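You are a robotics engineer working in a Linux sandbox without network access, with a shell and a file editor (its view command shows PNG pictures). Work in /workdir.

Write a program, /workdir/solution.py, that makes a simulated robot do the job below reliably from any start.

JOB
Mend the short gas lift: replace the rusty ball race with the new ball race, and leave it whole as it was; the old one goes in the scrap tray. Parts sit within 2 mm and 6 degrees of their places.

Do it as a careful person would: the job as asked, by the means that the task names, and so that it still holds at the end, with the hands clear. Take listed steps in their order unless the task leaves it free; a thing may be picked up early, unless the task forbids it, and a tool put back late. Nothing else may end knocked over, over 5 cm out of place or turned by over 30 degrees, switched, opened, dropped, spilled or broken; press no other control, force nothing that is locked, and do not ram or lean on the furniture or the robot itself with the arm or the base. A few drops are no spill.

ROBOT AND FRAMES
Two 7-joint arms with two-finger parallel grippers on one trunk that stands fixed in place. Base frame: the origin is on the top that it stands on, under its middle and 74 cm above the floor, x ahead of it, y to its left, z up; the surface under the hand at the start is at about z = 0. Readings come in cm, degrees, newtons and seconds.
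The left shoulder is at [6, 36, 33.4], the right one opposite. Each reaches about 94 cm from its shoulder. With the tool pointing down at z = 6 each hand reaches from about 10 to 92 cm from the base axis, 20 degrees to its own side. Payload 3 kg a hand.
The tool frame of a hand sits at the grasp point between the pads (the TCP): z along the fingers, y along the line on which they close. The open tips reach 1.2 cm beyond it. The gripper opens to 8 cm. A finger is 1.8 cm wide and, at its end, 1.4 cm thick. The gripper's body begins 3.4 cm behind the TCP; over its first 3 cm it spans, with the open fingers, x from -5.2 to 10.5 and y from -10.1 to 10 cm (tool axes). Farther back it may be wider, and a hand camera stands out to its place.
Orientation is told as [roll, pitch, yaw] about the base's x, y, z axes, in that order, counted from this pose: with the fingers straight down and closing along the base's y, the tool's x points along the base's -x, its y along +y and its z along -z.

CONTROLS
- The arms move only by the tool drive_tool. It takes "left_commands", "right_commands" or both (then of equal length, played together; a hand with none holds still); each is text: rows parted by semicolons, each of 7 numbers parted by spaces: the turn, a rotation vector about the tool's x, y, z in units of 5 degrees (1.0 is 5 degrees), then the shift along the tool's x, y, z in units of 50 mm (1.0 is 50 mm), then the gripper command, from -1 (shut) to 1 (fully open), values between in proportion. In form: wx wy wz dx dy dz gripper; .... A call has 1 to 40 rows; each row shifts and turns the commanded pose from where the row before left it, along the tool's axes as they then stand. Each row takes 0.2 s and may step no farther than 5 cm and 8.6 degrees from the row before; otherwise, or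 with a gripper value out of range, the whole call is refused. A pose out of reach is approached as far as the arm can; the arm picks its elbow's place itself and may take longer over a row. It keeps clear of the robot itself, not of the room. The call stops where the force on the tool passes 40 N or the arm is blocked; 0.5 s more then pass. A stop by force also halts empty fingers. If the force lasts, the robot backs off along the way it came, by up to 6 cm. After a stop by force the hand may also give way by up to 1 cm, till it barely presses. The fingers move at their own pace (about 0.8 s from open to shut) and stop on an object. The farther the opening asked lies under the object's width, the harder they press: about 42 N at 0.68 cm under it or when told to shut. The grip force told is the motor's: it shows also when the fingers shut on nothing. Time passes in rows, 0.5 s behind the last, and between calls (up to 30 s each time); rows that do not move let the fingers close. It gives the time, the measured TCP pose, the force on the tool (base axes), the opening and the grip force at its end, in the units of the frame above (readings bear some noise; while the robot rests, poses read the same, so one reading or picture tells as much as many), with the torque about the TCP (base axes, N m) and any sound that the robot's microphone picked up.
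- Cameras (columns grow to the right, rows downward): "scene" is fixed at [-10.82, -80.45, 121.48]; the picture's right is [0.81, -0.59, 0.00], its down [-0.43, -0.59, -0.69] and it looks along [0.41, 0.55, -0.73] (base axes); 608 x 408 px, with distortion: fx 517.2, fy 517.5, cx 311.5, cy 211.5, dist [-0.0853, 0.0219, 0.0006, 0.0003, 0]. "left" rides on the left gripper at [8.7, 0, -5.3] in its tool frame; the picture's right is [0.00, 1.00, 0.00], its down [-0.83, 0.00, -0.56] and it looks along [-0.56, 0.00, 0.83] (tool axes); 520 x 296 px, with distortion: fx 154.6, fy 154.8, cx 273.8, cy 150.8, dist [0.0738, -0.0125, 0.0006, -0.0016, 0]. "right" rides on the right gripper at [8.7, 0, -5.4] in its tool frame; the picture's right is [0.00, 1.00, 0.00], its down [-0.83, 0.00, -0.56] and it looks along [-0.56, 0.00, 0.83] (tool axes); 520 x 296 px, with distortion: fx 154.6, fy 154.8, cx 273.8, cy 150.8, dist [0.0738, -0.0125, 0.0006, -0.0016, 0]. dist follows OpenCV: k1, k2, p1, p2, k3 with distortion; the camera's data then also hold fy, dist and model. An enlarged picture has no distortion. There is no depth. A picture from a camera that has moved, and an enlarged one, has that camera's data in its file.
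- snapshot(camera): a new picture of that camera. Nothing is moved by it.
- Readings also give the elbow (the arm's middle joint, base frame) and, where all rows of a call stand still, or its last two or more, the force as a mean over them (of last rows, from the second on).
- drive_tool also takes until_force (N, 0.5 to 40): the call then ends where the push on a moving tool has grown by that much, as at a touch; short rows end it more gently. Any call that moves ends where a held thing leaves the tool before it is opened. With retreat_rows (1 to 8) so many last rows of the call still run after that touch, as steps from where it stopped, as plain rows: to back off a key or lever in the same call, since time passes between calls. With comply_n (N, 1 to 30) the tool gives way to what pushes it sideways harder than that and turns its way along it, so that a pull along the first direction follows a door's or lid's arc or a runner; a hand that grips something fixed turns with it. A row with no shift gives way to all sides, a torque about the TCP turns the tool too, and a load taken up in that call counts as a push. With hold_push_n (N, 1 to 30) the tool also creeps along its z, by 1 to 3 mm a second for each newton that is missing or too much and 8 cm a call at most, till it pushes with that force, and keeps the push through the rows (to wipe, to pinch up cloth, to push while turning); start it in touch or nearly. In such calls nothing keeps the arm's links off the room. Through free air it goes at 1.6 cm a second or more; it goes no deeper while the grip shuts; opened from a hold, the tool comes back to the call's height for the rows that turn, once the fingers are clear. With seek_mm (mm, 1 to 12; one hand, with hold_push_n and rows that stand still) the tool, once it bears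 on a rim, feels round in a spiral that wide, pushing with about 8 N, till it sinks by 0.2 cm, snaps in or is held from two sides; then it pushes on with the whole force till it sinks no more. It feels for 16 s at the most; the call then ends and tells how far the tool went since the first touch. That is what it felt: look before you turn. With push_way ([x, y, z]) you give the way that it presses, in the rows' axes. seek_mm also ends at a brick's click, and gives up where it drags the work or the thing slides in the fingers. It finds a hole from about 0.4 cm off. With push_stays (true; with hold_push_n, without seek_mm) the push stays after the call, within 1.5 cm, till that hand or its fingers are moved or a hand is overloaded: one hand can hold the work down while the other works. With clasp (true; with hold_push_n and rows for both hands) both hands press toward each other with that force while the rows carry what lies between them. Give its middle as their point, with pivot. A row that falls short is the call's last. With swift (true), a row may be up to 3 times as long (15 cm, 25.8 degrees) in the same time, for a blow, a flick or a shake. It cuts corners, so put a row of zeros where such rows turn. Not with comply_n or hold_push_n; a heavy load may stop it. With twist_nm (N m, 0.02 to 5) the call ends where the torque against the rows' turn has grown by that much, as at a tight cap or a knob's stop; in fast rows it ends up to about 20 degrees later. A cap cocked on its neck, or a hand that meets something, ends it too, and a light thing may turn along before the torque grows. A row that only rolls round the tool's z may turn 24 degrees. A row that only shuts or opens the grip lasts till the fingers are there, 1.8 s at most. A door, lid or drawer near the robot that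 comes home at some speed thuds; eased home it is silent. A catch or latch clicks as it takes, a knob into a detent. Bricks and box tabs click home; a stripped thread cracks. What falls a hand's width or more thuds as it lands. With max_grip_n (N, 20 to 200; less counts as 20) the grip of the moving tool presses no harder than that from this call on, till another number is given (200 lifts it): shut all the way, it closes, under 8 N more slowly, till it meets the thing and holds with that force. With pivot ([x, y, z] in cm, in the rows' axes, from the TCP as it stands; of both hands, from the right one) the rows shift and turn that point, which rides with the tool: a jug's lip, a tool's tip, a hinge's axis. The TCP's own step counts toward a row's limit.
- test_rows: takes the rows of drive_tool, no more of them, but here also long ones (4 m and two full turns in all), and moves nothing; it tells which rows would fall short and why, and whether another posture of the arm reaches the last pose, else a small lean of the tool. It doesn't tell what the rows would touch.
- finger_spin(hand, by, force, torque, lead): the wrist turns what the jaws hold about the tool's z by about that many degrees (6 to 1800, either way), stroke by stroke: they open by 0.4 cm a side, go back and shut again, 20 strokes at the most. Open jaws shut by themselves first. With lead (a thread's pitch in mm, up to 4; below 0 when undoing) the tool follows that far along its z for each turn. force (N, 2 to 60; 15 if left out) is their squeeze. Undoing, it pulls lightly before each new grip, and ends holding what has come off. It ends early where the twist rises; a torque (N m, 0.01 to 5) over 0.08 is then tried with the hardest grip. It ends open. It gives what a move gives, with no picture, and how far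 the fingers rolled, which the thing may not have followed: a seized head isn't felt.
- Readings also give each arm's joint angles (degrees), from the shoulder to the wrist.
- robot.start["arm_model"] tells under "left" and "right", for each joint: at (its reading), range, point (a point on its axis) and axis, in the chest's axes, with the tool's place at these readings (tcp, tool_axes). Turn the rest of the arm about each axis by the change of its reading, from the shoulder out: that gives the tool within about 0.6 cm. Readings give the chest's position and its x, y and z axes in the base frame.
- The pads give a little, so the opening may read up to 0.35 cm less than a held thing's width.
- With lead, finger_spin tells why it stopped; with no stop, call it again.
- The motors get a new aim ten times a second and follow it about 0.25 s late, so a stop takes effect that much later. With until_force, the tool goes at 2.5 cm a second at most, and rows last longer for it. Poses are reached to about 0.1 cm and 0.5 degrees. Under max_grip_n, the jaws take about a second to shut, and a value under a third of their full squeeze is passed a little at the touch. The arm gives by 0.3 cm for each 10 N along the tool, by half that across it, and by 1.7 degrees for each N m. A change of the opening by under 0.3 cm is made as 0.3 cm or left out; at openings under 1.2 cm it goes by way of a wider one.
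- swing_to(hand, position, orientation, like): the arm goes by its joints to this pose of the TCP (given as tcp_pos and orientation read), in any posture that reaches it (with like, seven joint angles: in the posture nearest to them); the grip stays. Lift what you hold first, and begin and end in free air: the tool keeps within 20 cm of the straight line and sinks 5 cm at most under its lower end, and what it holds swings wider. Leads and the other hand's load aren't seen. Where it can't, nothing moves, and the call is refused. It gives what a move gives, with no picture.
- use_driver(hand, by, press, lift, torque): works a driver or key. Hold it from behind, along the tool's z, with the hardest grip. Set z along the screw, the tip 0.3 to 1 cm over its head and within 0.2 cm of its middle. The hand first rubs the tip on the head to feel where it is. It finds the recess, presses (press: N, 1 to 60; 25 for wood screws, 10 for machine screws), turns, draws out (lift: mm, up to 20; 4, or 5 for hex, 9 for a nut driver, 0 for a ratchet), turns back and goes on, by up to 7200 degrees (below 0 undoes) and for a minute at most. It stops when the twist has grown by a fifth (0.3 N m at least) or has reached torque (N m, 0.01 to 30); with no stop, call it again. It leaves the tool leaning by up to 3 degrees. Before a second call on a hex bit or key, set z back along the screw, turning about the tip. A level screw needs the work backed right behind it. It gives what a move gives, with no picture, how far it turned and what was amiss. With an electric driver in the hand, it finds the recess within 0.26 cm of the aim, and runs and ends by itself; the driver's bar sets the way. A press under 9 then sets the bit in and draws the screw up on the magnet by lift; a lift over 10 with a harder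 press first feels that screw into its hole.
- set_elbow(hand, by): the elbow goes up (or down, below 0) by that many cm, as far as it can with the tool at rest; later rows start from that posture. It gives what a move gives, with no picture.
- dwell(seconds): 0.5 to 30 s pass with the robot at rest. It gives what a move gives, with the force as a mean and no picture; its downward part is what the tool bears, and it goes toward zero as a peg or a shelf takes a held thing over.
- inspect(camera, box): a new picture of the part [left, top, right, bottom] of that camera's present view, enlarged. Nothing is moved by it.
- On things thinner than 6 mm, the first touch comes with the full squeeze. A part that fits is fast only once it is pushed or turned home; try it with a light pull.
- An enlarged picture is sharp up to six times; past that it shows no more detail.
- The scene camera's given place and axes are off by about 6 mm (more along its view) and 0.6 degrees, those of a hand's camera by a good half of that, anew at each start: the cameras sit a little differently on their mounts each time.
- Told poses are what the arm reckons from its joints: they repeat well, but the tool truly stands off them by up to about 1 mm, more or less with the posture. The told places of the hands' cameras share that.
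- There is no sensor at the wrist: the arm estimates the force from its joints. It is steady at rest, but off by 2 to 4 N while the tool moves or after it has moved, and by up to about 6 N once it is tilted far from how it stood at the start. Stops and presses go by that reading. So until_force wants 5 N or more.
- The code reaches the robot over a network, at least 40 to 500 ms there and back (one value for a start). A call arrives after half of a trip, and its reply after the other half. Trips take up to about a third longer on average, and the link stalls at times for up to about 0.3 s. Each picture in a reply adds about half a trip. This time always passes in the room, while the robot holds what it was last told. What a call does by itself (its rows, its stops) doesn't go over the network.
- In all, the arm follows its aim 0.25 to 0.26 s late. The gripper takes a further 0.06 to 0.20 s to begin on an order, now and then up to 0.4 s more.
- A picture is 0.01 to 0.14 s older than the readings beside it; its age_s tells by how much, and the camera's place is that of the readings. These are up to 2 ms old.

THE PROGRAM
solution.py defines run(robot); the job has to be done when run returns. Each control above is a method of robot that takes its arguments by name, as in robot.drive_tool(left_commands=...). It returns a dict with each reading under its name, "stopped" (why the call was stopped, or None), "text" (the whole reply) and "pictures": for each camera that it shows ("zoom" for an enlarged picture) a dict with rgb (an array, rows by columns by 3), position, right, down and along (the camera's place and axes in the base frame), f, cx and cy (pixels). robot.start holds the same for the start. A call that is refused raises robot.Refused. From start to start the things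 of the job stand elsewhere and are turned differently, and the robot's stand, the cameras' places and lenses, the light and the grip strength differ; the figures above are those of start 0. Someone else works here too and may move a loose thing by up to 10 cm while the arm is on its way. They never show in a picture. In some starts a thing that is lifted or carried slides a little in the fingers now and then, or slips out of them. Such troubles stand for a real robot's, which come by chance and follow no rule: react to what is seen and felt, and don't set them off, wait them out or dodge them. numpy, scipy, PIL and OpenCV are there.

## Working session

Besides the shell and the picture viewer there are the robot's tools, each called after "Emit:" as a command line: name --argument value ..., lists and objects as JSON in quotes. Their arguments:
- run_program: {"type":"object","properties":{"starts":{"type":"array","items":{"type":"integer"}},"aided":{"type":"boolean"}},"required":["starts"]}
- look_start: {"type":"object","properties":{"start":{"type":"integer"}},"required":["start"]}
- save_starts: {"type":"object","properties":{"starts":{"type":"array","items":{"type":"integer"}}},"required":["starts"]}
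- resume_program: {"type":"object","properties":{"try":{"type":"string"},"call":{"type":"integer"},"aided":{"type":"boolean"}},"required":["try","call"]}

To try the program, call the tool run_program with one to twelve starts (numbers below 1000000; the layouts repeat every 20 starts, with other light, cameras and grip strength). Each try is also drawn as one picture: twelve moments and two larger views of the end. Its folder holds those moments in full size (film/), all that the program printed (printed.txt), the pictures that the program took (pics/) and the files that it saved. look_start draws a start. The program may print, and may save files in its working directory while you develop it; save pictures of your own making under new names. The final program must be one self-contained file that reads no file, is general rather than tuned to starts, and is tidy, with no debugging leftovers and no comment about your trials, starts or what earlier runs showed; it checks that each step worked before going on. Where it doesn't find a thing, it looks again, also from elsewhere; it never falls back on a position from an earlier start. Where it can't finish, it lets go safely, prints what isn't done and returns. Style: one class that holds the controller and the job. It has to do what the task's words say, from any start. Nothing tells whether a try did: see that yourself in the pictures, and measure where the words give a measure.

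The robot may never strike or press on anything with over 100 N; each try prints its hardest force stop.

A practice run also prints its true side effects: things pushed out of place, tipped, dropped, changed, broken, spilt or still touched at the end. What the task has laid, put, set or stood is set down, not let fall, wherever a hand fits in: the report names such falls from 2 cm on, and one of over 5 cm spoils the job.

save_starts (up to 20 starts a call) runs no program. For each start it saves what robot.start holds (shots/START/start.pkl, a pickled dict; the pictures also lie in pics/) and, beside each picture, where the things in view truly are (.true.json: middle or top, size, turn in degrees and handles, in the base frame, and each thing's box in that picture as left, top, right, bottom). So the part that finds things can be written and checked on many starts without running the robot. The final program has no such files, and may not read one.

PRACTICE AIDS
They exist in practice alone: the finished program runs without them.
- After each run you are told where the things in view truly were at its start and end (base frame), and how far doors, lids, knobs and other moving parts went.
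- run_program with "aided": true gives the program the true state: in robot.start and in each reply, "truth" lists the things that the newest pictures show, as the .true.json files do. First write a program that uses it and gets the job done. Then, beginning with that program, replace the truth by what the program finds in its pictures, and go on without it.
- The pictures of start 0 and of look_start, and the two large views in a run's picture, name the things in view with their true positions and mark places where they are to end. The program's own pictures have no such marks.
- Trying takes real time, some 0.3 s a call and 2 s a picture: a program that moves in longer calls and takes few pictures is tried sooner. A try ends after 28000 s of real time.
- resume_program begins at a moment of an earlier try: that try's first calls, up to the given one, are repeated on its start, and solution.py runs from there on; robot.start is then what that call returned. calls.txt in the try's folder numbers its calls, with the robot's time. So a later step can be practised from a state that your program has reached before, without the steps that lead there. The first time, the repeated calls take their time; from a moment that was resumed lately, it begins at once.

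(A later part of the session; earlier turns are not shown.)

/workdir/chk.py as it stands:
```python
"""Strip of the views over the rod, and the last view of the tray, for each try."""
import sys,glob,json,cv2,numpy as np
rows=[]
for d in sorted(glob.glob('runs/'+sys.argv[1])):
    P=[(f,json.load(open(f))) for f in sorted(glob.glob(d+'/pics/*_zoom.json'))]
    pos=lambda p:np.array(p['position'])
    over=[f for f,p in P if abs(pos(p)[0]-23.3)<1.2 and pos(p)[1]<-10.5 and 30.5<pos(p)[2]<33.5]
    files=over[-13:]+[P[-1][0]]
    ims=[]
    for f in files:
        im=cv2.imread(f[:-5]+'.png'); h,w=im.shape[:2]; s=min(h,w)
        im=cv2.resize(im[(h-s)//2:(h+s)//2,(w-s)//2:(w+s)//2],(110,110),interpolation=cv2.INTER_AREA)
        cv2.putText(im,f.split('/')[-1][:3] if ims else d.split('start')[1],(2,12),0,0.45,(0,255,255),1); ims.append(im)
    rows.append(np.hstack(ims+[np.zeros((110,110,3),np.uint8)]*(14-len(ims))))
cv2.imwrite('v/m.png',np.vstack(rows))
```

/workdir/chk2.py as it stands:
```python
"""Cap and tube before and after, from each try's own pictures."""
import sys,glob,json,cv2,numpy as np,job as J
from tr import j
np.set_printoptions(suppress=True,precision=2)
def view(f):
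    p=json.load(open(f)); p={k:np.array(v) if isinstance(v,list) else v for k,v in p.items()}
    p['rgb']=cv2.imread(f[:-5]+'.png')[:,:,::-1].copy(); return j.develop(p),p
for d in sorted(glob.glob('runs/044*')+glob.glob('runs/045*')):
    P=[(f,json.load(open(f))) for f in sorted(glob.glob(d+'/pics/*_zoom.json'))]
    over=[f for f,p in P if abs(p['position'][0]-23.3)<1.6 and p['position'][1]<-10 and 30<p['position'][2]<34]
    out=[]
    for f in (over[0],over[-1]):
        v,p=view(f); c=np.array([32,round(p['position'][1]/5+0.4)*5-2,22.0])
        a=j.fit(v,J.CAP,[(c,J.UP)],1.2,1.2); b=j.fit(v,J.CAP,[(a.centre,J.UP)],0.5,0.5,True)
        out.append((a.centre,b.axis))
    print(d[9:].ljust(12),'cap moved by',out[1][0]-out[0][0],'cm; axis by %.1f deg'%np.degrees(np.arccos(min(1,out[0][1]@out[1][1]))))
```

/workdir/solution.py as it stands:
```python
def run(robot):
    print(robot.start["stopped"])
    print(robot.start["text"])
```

Emit:
resume_program --try "051_start3000" --call 131

```text
start 3000: the program ran to its end; ended at 186 s after 0 calls; force stops 1, the hardest at 40 N; side effects: lift scrap is still touched; picture: runs/064_start3000/film.png
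truly, at the start (base frame, cm): new ball race middle [24.0, -9.0, 2.0], turned -90.0 degrees; outer tube middle [32.0, -22.0, 15.5], turned -90.0 degrees; nylon washer middle [32.0, -22.0, 20.6], turned -90.0 degrees; end washer middle [32.0, -22.0, 21.0], turned -90.0 degrees; retaining cap middle [32.0, -22.0, 22.0], turned -90.0 degrees; lift scrap top [35.0, 0.0, 1.3], turned -90.0 degrees
truly, at the end (base frame, cm): rubber bumper middle [32.0, -22.0, 18.5], turned -91.0 degrees; thrust washer middle [32.0, -21.9, 19.3], turned -91.0 degrees; new ball race middle [24.0, -9.0, 2.0], turned -90.0 degrees; thrust washer middle [27.9, -6.6, 1.1], turned -87.0 degrees; outer tube middle [41.0, 17.0, 5.0], turned -90.0 degrees; nylon washer middle [25.9, 5.5, 1.1], turned -90.0 degrees; end washer middle [22.5, 1.4, 1.1], turned -90.0 degrees; retaining cap middle [25.5, -2.1, 1.7], turned -90.0 degrees; rusty ball race middle [35.4, 0.1, 1.5], turned -91.0 degrees; lift scrap top [35.0, 0.1, 1.3], turned -90.0 degrees; scrap tray middle [35.0, 0.1, 2.1], turned -90.0 degrees; clamped gas spring middle [32.0, -22.0, 11.6], turned -90.0 degrees; gas lift kit board middle [32.0, -22.0, 1.3], turned -90.0 degrees; gas lift leaflet middle [60.6, -16.2, 13.3], turned -87.0 degrees
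None
time: 186.0
left_tcp_pos: [35.48, 0.04, 2.51]
left_orientation: [0.0, 0.0, 0.0]
left_wrist_force: [-0.3, -0.1, 0.8]
left_mean force: [-0.44, -0.14, 1.16]
left_moment: [0.07, -0.09, -0.08]
left_grip_width: 3.5
left_grip_force: 0.6
left_joint angles: [51.0, 24.8, -0.2, 141.8, 0.3, 13.5, 50.5]
left_elbow: [19.12, 19.89, 58.61]
right_tcp_pos: [24.09, -83.95, 47.98]
right_orientation: [0.1, 0.0, -59.9]
right_wrist_force: [-1.0, -1.3, 0.1]
right_mean force: [-1.04, -1.29, 0.12]
right_moment: [0.13, -0.05, 0.06]
right_grip_width: 8.02
right_grip_force: 0.1
right_joint angles: [-36.0, -10.4, -30.3, 106.9, -5.2, 82.2, -5.3]
right_elbow: [4.59, -40.11, 65.79]
left joints allow a turn about the tool's z of: [310.0, -110.0]
chest position: [-0.0, 0.01, 33.4]
chest axes: [[1.0, 0.0, 0.0], [0.0, 1.0, 0.0], [0.0, 0.0, 1.0]]
stops so far: 1, the hardest at 40 N
```

```bash
cd /workdir && cp job.py solution.py && md5sum solution.py job.py
```

```text
821df3ef2b50c5133edb7683e349b479  solution.py
821df3ef2b50c5133edb7683e349b479  job.py
```

Emit:
run_program --starts '[4010,4111,4212,4313,4414,4515,4616,4717,4818,4919]'

```text
start 4010: the program ran to its end; ended at 534 s after 288 calls; force stops 0; side effects: none; picture: runs/065_start4010/film.png
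truly, at the start (base frame, cm): new ball race middle [24.0, -4.0, 2.0], turned -90.0 degrees; outer tube middle [32.0, -17.0, 15.5], turned -90.0 degrees; nylon washer middle [32.0, -17.0, 20.6], turned -90.0 degrees; end washer middle [32.0, -17.0, 21.0], turned -90.0 degrees; retaining cap middle [32.0, -17.0, 22.0], turned -90.0 degrees; lift scrap top [35.0, 5.0, 1.3], turned -90.0 degrees
truly, at the end (base frame, cm): outer tube middle [32.1, -17.0, 15.5], turned -90.0 degrees; nylon washer middle [32.0, -17.0, 20.6], turned -69.0 degrees; end washer middle [32.0, -17.0, 21.0], turned -84.0 degrees; retaining cap middle [32.0, -17.0, 22.0], turned -80.0 degrees; rusty ball race middle [35.5, 4.9, 1.6], turned -90.0 degrees; lift scrap top [35.0, 5.0, 1.3], turned -90.0 degrees; scrap tray middle [35.0, 5.0, 2.2], turned -90.0 degrees; teal t-shirt middle [14.2, -93.0, 5.1], its own corners (two of the hem, then the upper outer ends) [[16.9, -83.4, 0.2], [15.0, -88.2, 0.1], [4.6, -83.3, 1.3], [9.5, -84.9, 0.5]], the middle of its top edge [14.4, -96.5, 9.0], 12% lying open
Done: find the lift, the new race and the tray.
Done: take the lift apart.
Done: put the rusty race in the scrap tray.
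Done: put the lift together with the new race.
Done: press the cap home.
Done: check that the rusty race is still in the tray.

start 4111: the program ran to its end; ended at 459 s after 303 calls; force stops 0; side effects: none; picture: runs/065_start4111/film.png
truly, at the start (base frame, cm): new ball race middle [24.0, -9.0, 2.0], turned -90.0 degrees; outer tube middle [32.0, -22.0, 15.5], turned -90.0 degrees; nylon washer middle [32.0, -22.0, 20.6], turned -90.0 degrees; end washer middle [32.0, -22.0, 21.0], turned -90.0 degrees; retaining cap middle [32.0, -22.0, 22.0], turned -90.0 degrees; lift scrap top [35.0, 0.0, 1.3], turned -90.0 degrees; gas lift leaflet middle [60.8, -30.6, 13.3], turned -86.0 degrees
truly, at the end (base frame, cm): outer tube middle [32.0, -22.0, 15.5], turned -90.0 degrees; nylon washer middle [32.0, -22.0, 20.6], turned -88.0 degrees; end washer middle [32.0, -22.0, 21.0], turned -98.0 degrees; retaining cap middle [32.0, -22.0, 22.0], turned -90.0 degrees; rusty ball race middle [35.6, 0.0, 1.6], turned -90.0 degrees; lift scrap top [35.0, 0.0, 1.3], turned -90.0 degrees; scrap tray middle [35.0, 0.0, 2.2], turned -90.0 degrees
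Done: find the lift, the new race and the tray.
Done: take the lift apart.
Done: put the rusty race in the scrap tray.
Done: put the lift together with the new race.
Done: press the cap home.
Done: check that the rusty race is still in the tray.

start 4212: the program ran to its end; ended at 481 s after 285 calls; force stops 0; side effects: none; picture: runs/065_start4212/film.png
truly, at the start (base frame, cm): new ball race middle [24.0, -9.0, 2.0], turned -90.0 degrees; outer tube middle [32.0, -22.0, 15.5], turned -90.0 degrees; nylon washer middle [32.0, -22.0, 20.6], turned -90.0 degrees; end washer middle [32.0, -22.0, 21.0], turned -90.0 degrees; retaining cap middle [32.0, -22.0, 22.0], turned -90.0 degrees; lift scrap top [35.0, 0.0, 1.3], turned -90.0 degrees
truly, at the end (base frame, cm): outer tube middle [32.1, -22.0, 15.5], turned -91.0 degrees; nylon washer middle [32.0, -22.0, 20.6], turned -90.0 degrees; end washer middle [32.0, -22.0, 21.0], turned -90.0 degrees; retaining cap middle [32.0, -22.0, 22.0], turned -90.0 degrees; rusty ball race middle [35.4, 0.0, 1.6], turned -91.0 degrees; lift scrap top [35.0, 0.0, 1.3], turned -90.0 degrees; scrap tray middle [35.0, 0.0, 2.2], turned -90.0 degrees
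Done: find the lift, the new race and the tray.
Done: take the lift apart.
Done: put the rusty race in the scrap tray.
Done: put the lift together with the new race.
Done: press the cap home.
Done: check that the rusty race is still in the tray.

start 4313: the program ran to its end; ended at 452 s after 297 calls; force stops 0; side effects: none; picture: runs/065_start4313/film.png
truly, at the start (base frame, cm): new ball race middle [24.0, -9.0, 2.0], turned -90.0 degrees; outer tube middle [32.0, -22.0, 15.5], turned -90.0 degrees; nylon washer middle [32.0, -22.0, 20.6], turned -90.0 degrees; end washer middle [32.0, -22.0, 21.0], turned -90.0 degrees; retaining cap middle [32.0, -22.0, 22.0], turned -90.0 degrees; lift scrap top [35.0, 0.0, 1.3], turned -90.0 degrees
truly, at the end (base frame, cm): new ball race middle [32.0, -22.0, 19.6], turned -90.0 degrees; outer tube middle [32.0, -22.0, 15.5], turned -90.0 degrees; nylon washer middle [32.0, -22.0, 20.6], turned -105.0 degrees; end washer middle [32.0, -22.0, 21.0], turned -90.0 degrees; retaining cap middle [32.0, -22.0, 22.0], turned -90.0 degrees; rusty ball race middle [35.4, 0.0, 1.6], turned -90.0 degrees; lift scrap top [35.0, 0.0, 1.3], turned -90.0 degrees; scrap tray middle [35.0, 0.0, 2.2], turned -90.0 degrees
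Done: find the lift, the new race and the tray.
More than the end washer came off the rod; putting it back.
Done: take the lift apart.
Done: put the rusty race in the scrap tray.
Done: put the lift together with the new race.
Done: press the cap home.
Done: check that the rusty race is still in the tray.

start 4414: the program ran to its end; ended at 542 s after 302 calls; force stops 0; side effects: none; picture: runs/065_start4414/film.png
truly, at the start (base frame, cm): new ball race middle [24.0, 1.0, 2.0], turned -90.0 degrees; outer tube middle [32.0, -12.0, 15.5], turned -90.0 degrees; nylon washer middle [32.0, -12.0, 20.6], turned -90.0 degrees; retaining cap middle [32.0, -12.0, 22.0], turned -90.0 degrees; lift scrap top [32.9, 4.1, 1.3], turned -98.0 degrees; gas lift leaflet middle [60.1, -16.7, 13.3], turned -92.0 degrees
truly, at the end (base frame, cm): outer tube middle [32.0, -12.1, 15.5], turned -90.0 degrees; nylon washer middle [32.1, -12.0, 20.6], turned -88.0 degrees; retaining cap middle [32.0, -12.0, 22.0], turned -90.0 degrees; rusty ball race middle [33.4, 4.0, 1.6], turned -93.0 degrees; lift scrap top [32.9, 4.1, 1.3], turned -98.0 degrees; scrap tray middle [32.9, 4.1, 2.2], turned -98.0 degrees; clamped gas spring middle [32.0, -12.0, 11.6], turned -90.0 degrees; teal t-shirt middle [14.2, -88.0, 5.1], its own corners (two of the hem, then the upper outer ends) [[16.9, -78.4, 0.2], [15.0, -83.2, 0.1], [4.6, -78.3, 1.3], [9.5, -79.9, 0.5]], the middle of its top edge [14.4, -91.5, 9.0], 12% lying open
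Done: find the lift, the new race and the tray.
Done: take the lift apart.
Done: put the rusty race in the scrap tray.
Done: put the lift together with the new race.
Done: press the cap home.
Done: check that the rusty race is still in the tray.

start 4515: the program ran to its end; ended at 388 s after 283 calls; force stops 0; side effects: none; picture: runs/065_start4515/film.png
truly, at the start (base frame, cm): new ball race middle [24.0, -4.0, 2.0], turned -90.0 degrees; outer tube middle [32.0, -17.0, 15.5], turned -90.0 degrees; nylon washer middle [32.0, -17.0, 20.6], turned -90.0 degrees; end washer middle [32.0, -17.0, 21.0], turned -90.0 degrees; retaining cap middle [32.0, -17.0, 22.0], turned -90.0 degrees; lift scrap top [24.9, 5.7, 1.3], turned 81.0 degrees
truly, at the end (base frame, cm): outer tube middle [32.0, -17.0, 15.5], turned -90.0 degrees; nylon washer middle [32.0, -17.1, 20.6], turned -115.0 degrees; end washer middle [32.0, -17.0, 21.0], turned -90.0 degrees; retaining cap middle [32.0, -17.0, 22.0], turned -90.0 degrees; rusty ball race middle [25.3, 5.5, 1.6], turned -90.0 degrees; lift scrap top [24.9, 5.7, 1.3], turned 81.0 degrees; scrap tray middle [24.9, 5.7, 2.2], turned 81.0 degrees; teal t-shirt middle [14.2, -93.0, 5.1], its own corners (two of the hem, then the upper outer ends) [[16.9, -83.4, 0.2], [15.1, -88.2, 0.1], [4.6, -83.3, 1.3], [9.5, -84.9, 0.5]], the middle of its top edge [14.5, -96.5, 9.0], 12% lying open
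Done: find the lift, the new race and the tray.
Done: take the lift apart.
Done: put the rusty race in the scrap tray.
Done: put the lift together with the new race.
Done: press the cap home.
Done: check that the rusty race is still in the tray.

start 4616: the program ran to its end; ended at 416 s after 283 calls; force stops 0; side effects: none; picture: runs/065_start4616/film.png
truly, at the start (base frame, cm): new ball race middle [24.0, -9.0, 2.0], turned -90.0 degrees; outer tube middle [32.0, -22.0, 15.5], turned -90.0 degrees; nylon washer middle [32.0, -22.0, 20.6], turned -90.0 degrees; end washer middle [32.0, -22.0, 21.0], turned -90.0 degrees; retaining cap middle [32.0, -22.0, 22.0], turned -90.0 degrees; lift scrap top [35.0, 0.0, 1.3], turned -90.0 degrees; gas lift leaflet middle [57.7, -17.5, 13.3], turned -89.0 degrees; clamped gas spring middle [32.0, -22.0, 11.6], turned -90.0 degrees
truly, at the end (base frame, cm): outer tube middle [32.1, -22.0, 15.5], turned -90.0 degrees; nylon washer middle [32.0, -22.0, 20.6], turned -124.0 degrees; end washer middle [32.0, -22.0, 21.0], turned -89.0 degrees; retaining cap middle [32.0, -22.0, 22.0], turned -90.0 degrees; rusty ball race middle [35.4, 0.0, 1.6], turned -91.0 degrees; lift scrap top [35.0, 0.0, 1.3], turned -90.0 degrees; scrap tray middle [35.0, 0.0, 2.2], turned -90.0 degrees
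Done: find the lift, the new race and the tray.
Done: take the lift apart.
Done: put the rusty race in the scrap tray.
Done: put the lift together with the new race.
Done: press the cap home.
Done: check that the rusty race is still in the tray.

start 4717: the program ran to its end; ended at 397 s after 288 calls; force stops 0; side effects: none; picture: runs/065_start4717/film.png
truly, at the start (base frame, cm): new ball race middle [24.0, -9.0, 2.0], turned -90.0 degrees; outer tube middle [32.0, -22.0, 15.5], turned -90.0 degrees; nylon washer middle [32.0, -22.0, 20.6], turned -90.0 degrees; end washer middle [32.0, -22.0, 21.0], turned -90.0 degrees; retaining cap middle [32.0, -22.0, 22.0], turned -90.0 degrees; lift scrap top [35.0, 0.0, 1.3], turned -90.0 degrees; scrap tray middle [35.0, 0.0, 2.2], turned -90.0 degrees; gas lift leaflet middle [59.9, -24.5, 13.3], turned -85.0 degrees
truly, at the end (base frame, cm): rusty ball race middle [35.3, 0.0, 1.6], turned -90.0 degrees; lift scrap top [35.0, 0.0, 1.3], turned -90.0 degrees; scrap tray middle [35.0, 0.0, 2.2], turned -90.0 degrees
Done: find the lift, the new race and the tray.
Done: take the lift apart.
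Done: put the rusty race in the scrap tray.
Done: put the lift together with the new race.
Done: press the cap home.
Done: check that the rusty race is still in the tray.

start 4818: the program ran to its end; ended at 400 s after 283 calls; force stops 0; side effects: none; picture: runs/065_start4818/film.png
truly, at the start (base frame, cm): new ball race middle [24.0, -9.0, 2.0], turned -90.0 degrees; outer tube middle [32.0, -22.0, 15.5], turned -90.0 degrees; nylon washer middle [32.0, -22.0, 20.6], turned -90.0 degrees; end washer middle [32.0, -22.0, 21.0], turned -90.0 degrees; retaining cap middle [32.0, -22.0, 22.0], turned -90.0 degrees; lift scrap top [35.0, 0.0, 1.3], turned -90.0 degrees; gas lift leaflet middle [60.0, -31.4, 13.3], turned -85.0 degrees; scrap tray middle [35.0, 0.0, 2.2], turned -90.0 degrees
truly, at the end (base frame, cm): new ball race middle [32.0, -22.0, 19.6], turned -85.0 degrees; outer tube middle [32.1, -22.0, 15.5], turned -90.0 degrees; nylon washer middle [32.0, -22.0, 20.6], turned -124.0 degrees; end washer middle [32.0, -22.0, 21.0], turned -90.0 degrees; retaining cap middle [32.0, -22.0, 22.0], turned -90.0 degrees; rusty ball race middle [35.5, -0.1, 1.6], turned -90.0 degrees; lift scrap top [35.0, 0.0, 1.3], turned -90.0 degrees; scrap tray middle [35.0, 0.0, 2.2], turned -90.0 degrees
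Done: find the lift, the new race and the tray.
Done: take the lift apart.
Done: put the rusty race in the scrap tray.
Done: put the lift together with the new race.
Done: press the cap home.
Done: check that the rusty race is still in the tray.

start 4919: the program ran to its end; ended at 422 s after 286 calls; force stops 0; side effects: none; picture: runs/065_start4919/film.png
truly, at the start (base frame, cm): new ball race middle [24.0, -9.0, 2.0], turned -90.0 degrees; outer tube middle [32.0, -22.0, 15.5], turned -90.0 degrees; nylon washer middle [32.0, -22.0, 20.6], turned -90.0 degrees; end washer middle [32.0, -22.0, 21.0], turned -90.0 degrees; retaining cap middle [32.0, -22.0, 22.0], turned -90.0 degrees; lift scrap top [22.2, 0.7, 1.3], turned 111.0 degrees; gas lift leaflet middle [58.6, -31.4, 13.3], turned -91.0 degrees; clamped gas spring middle [32.0, -22.0, 11.6], turned -90.0 degrees
truly, at the end (base frame, cm): rusty ball race middle [22.6, 0.7, 1.6], turned -89.0 degrees; lift scrap top [22.2, 0.7, 1.3], turned 111.0 degrees; scrap tray middle [22.2, 0.7, 2.2], turned 111.0 degrees
Done: find the lift, the new race and the tray.
Done: take the lift apart.
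Done: put the rusty race in the scrap tray.
Done: put the lift together with the new race.
Done: press the cap home.
Done: check that the rusty race is still in the tray.
```

```bash
cd /workdir && md5sum solution.py job.py && python chk.py '065*' && sed -i "s#runs/044\*#runs/051*#; s#runs/045\*#runs/065*#" chk2.py && python chk2.py; grep -H -v '^Done' runs/051*/printed.txt runs/065*/printed.txt; md5sum runs/051*/solution.py runs/065*/solution.py | cut -d' ' -f1 | sort | uniq -c
```

```text
821df3ef2b50c5133edb7683e349b479  solution.py
821df3ef2b50c5133edb7683e349b479  job.py
start3000    cap moved by [-0.   -0.01 -0.  ] cm; axis by 0.2 deg
start3101    cap moved by [ 0.01 -0.01  0.02] cm; axis by 0.4 deg
start3202    cap moved by [ 0.01 -0.04  0.01] cm; axis by 0.2 deg
start3303    cap moved by [-0.   -0.03  0.02] cm; axis by 0.2 deg
start3404    cap moved by [0.   0.01 0.02] cm; axis by 0.2 deg
start3505    cap moved by [-0.02 -0.03  0.04] cm; axis by 0.2 deg
start3606    cap moved by [-0.02  0.01 -0.01] cm; axis by 0.2 deg
start3707    cap moved by [-0.01 -0.01  0.01] cm; axis by 0.2 deg
start3808    cap moved by [ 0.01 -0.01  0.01] cm; axis by 0.6 deg
start3909    cap moved by [-0.02 -0.01 -0.  ] cm; axis by 0.6 deg
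start4010    cap moved by [ 0.01 -0.02  0.03] cm; axis by 0.4 deg
start4111    cap moved by [0.   0.01 0.  ] cm; axis by 1.0 deg
start4212    cap moved by [-0.02  0.   -0.01] cm; axis by 0.1 deg
start4313    cap moved by [-0.02 -0.02  0.04] cm; axis by 1.3 deg
start4414    cap moved by [ 0.01 -0.02  0.  ] cm; axis by 0.5 deg
start4515    cap moved by [-0.03 -0.04 -0.  ] cm; axis by 0.3 deg
start4616    cap moved by [ 0.01 -0.02  0.01] cm; axis by 0.2 deg
start4717    cap moved by [ 0.02 -0.03  0.06] cm; axis by 0.3 deg
start4818    cap moved by [-0.04  0.01 -0.01] cm; axis by 0.3 deg
start4919    cap moved by [0.02 0.   0.  ] cm; axis by 0.5 deg
runs/051_start3202/printed.txt:More than the end washer came off the rod; putting it back.
runs/051_start3202/printed.txt:The outer tube has slipped out of the fingers.
runs/051_start3202/printed.txt:The outer tube has slipped out of the fingers.
runs/051_start3202/printed.txt:The outer tube has slipped out of the fingers.
runs/051_start3909/printed.txt:The outer tube has slipped out of the fingers.
runs/065_start4313/printed.txt:More than the end washer came off the rod; putting it back.
     20 821df3ef2b50c5133edb7683e349b479
```

View /workdir/v/m.png

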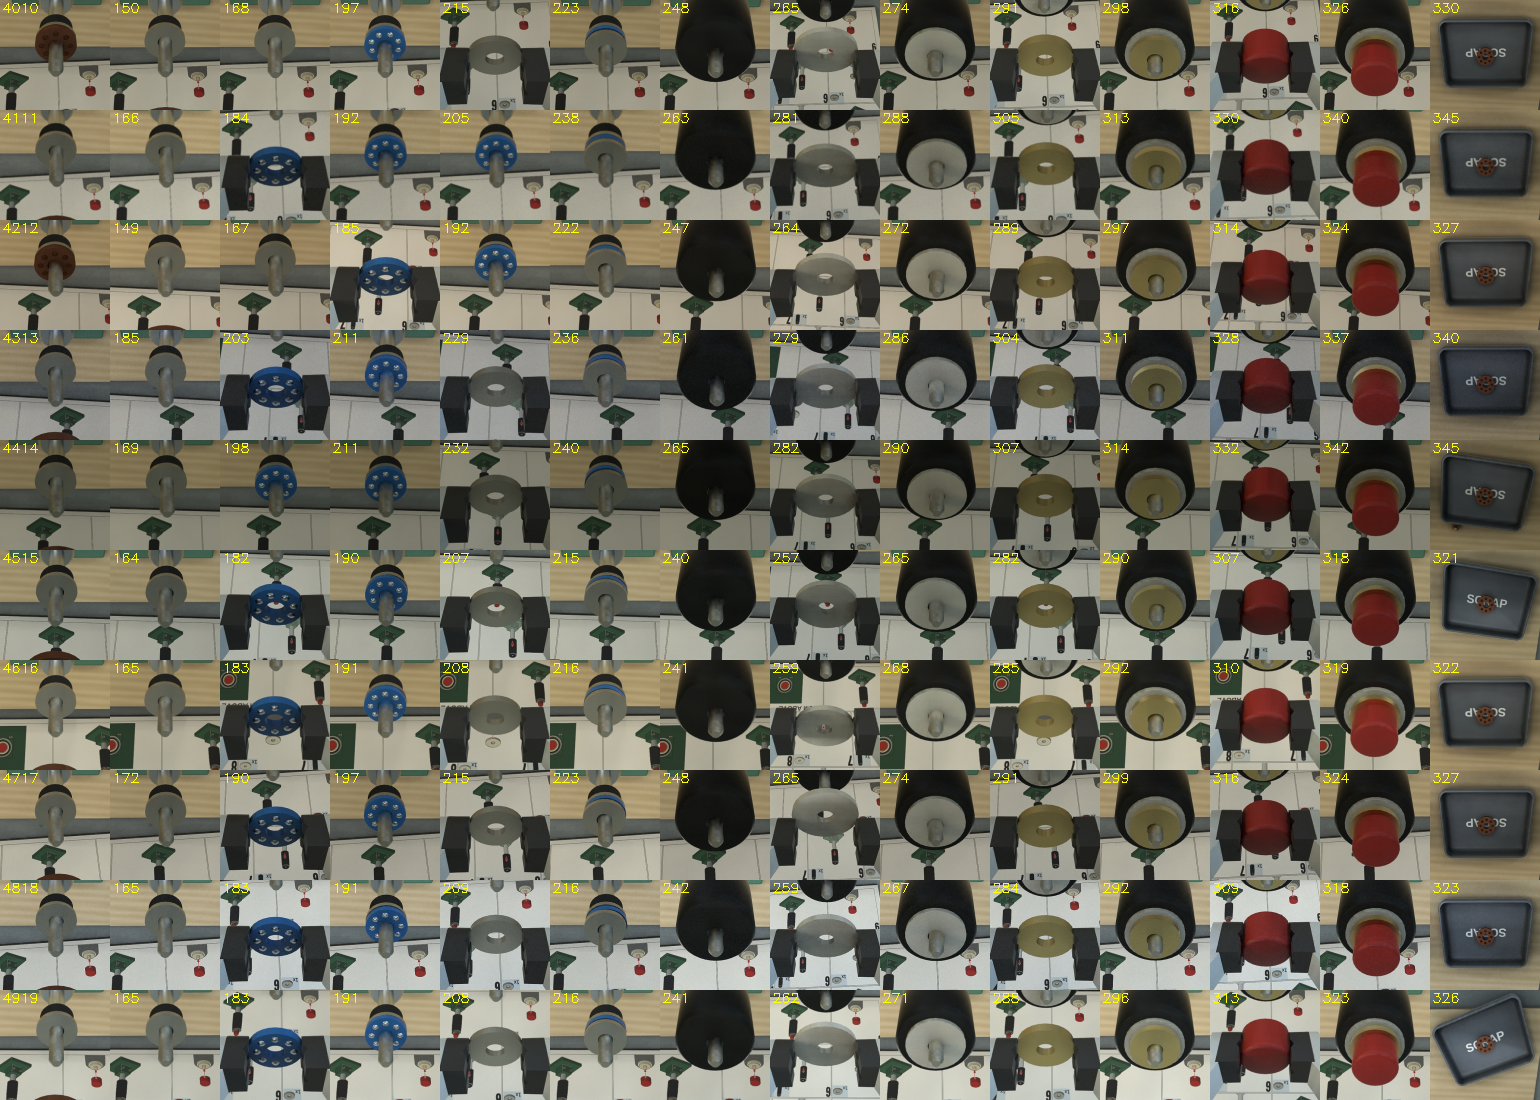

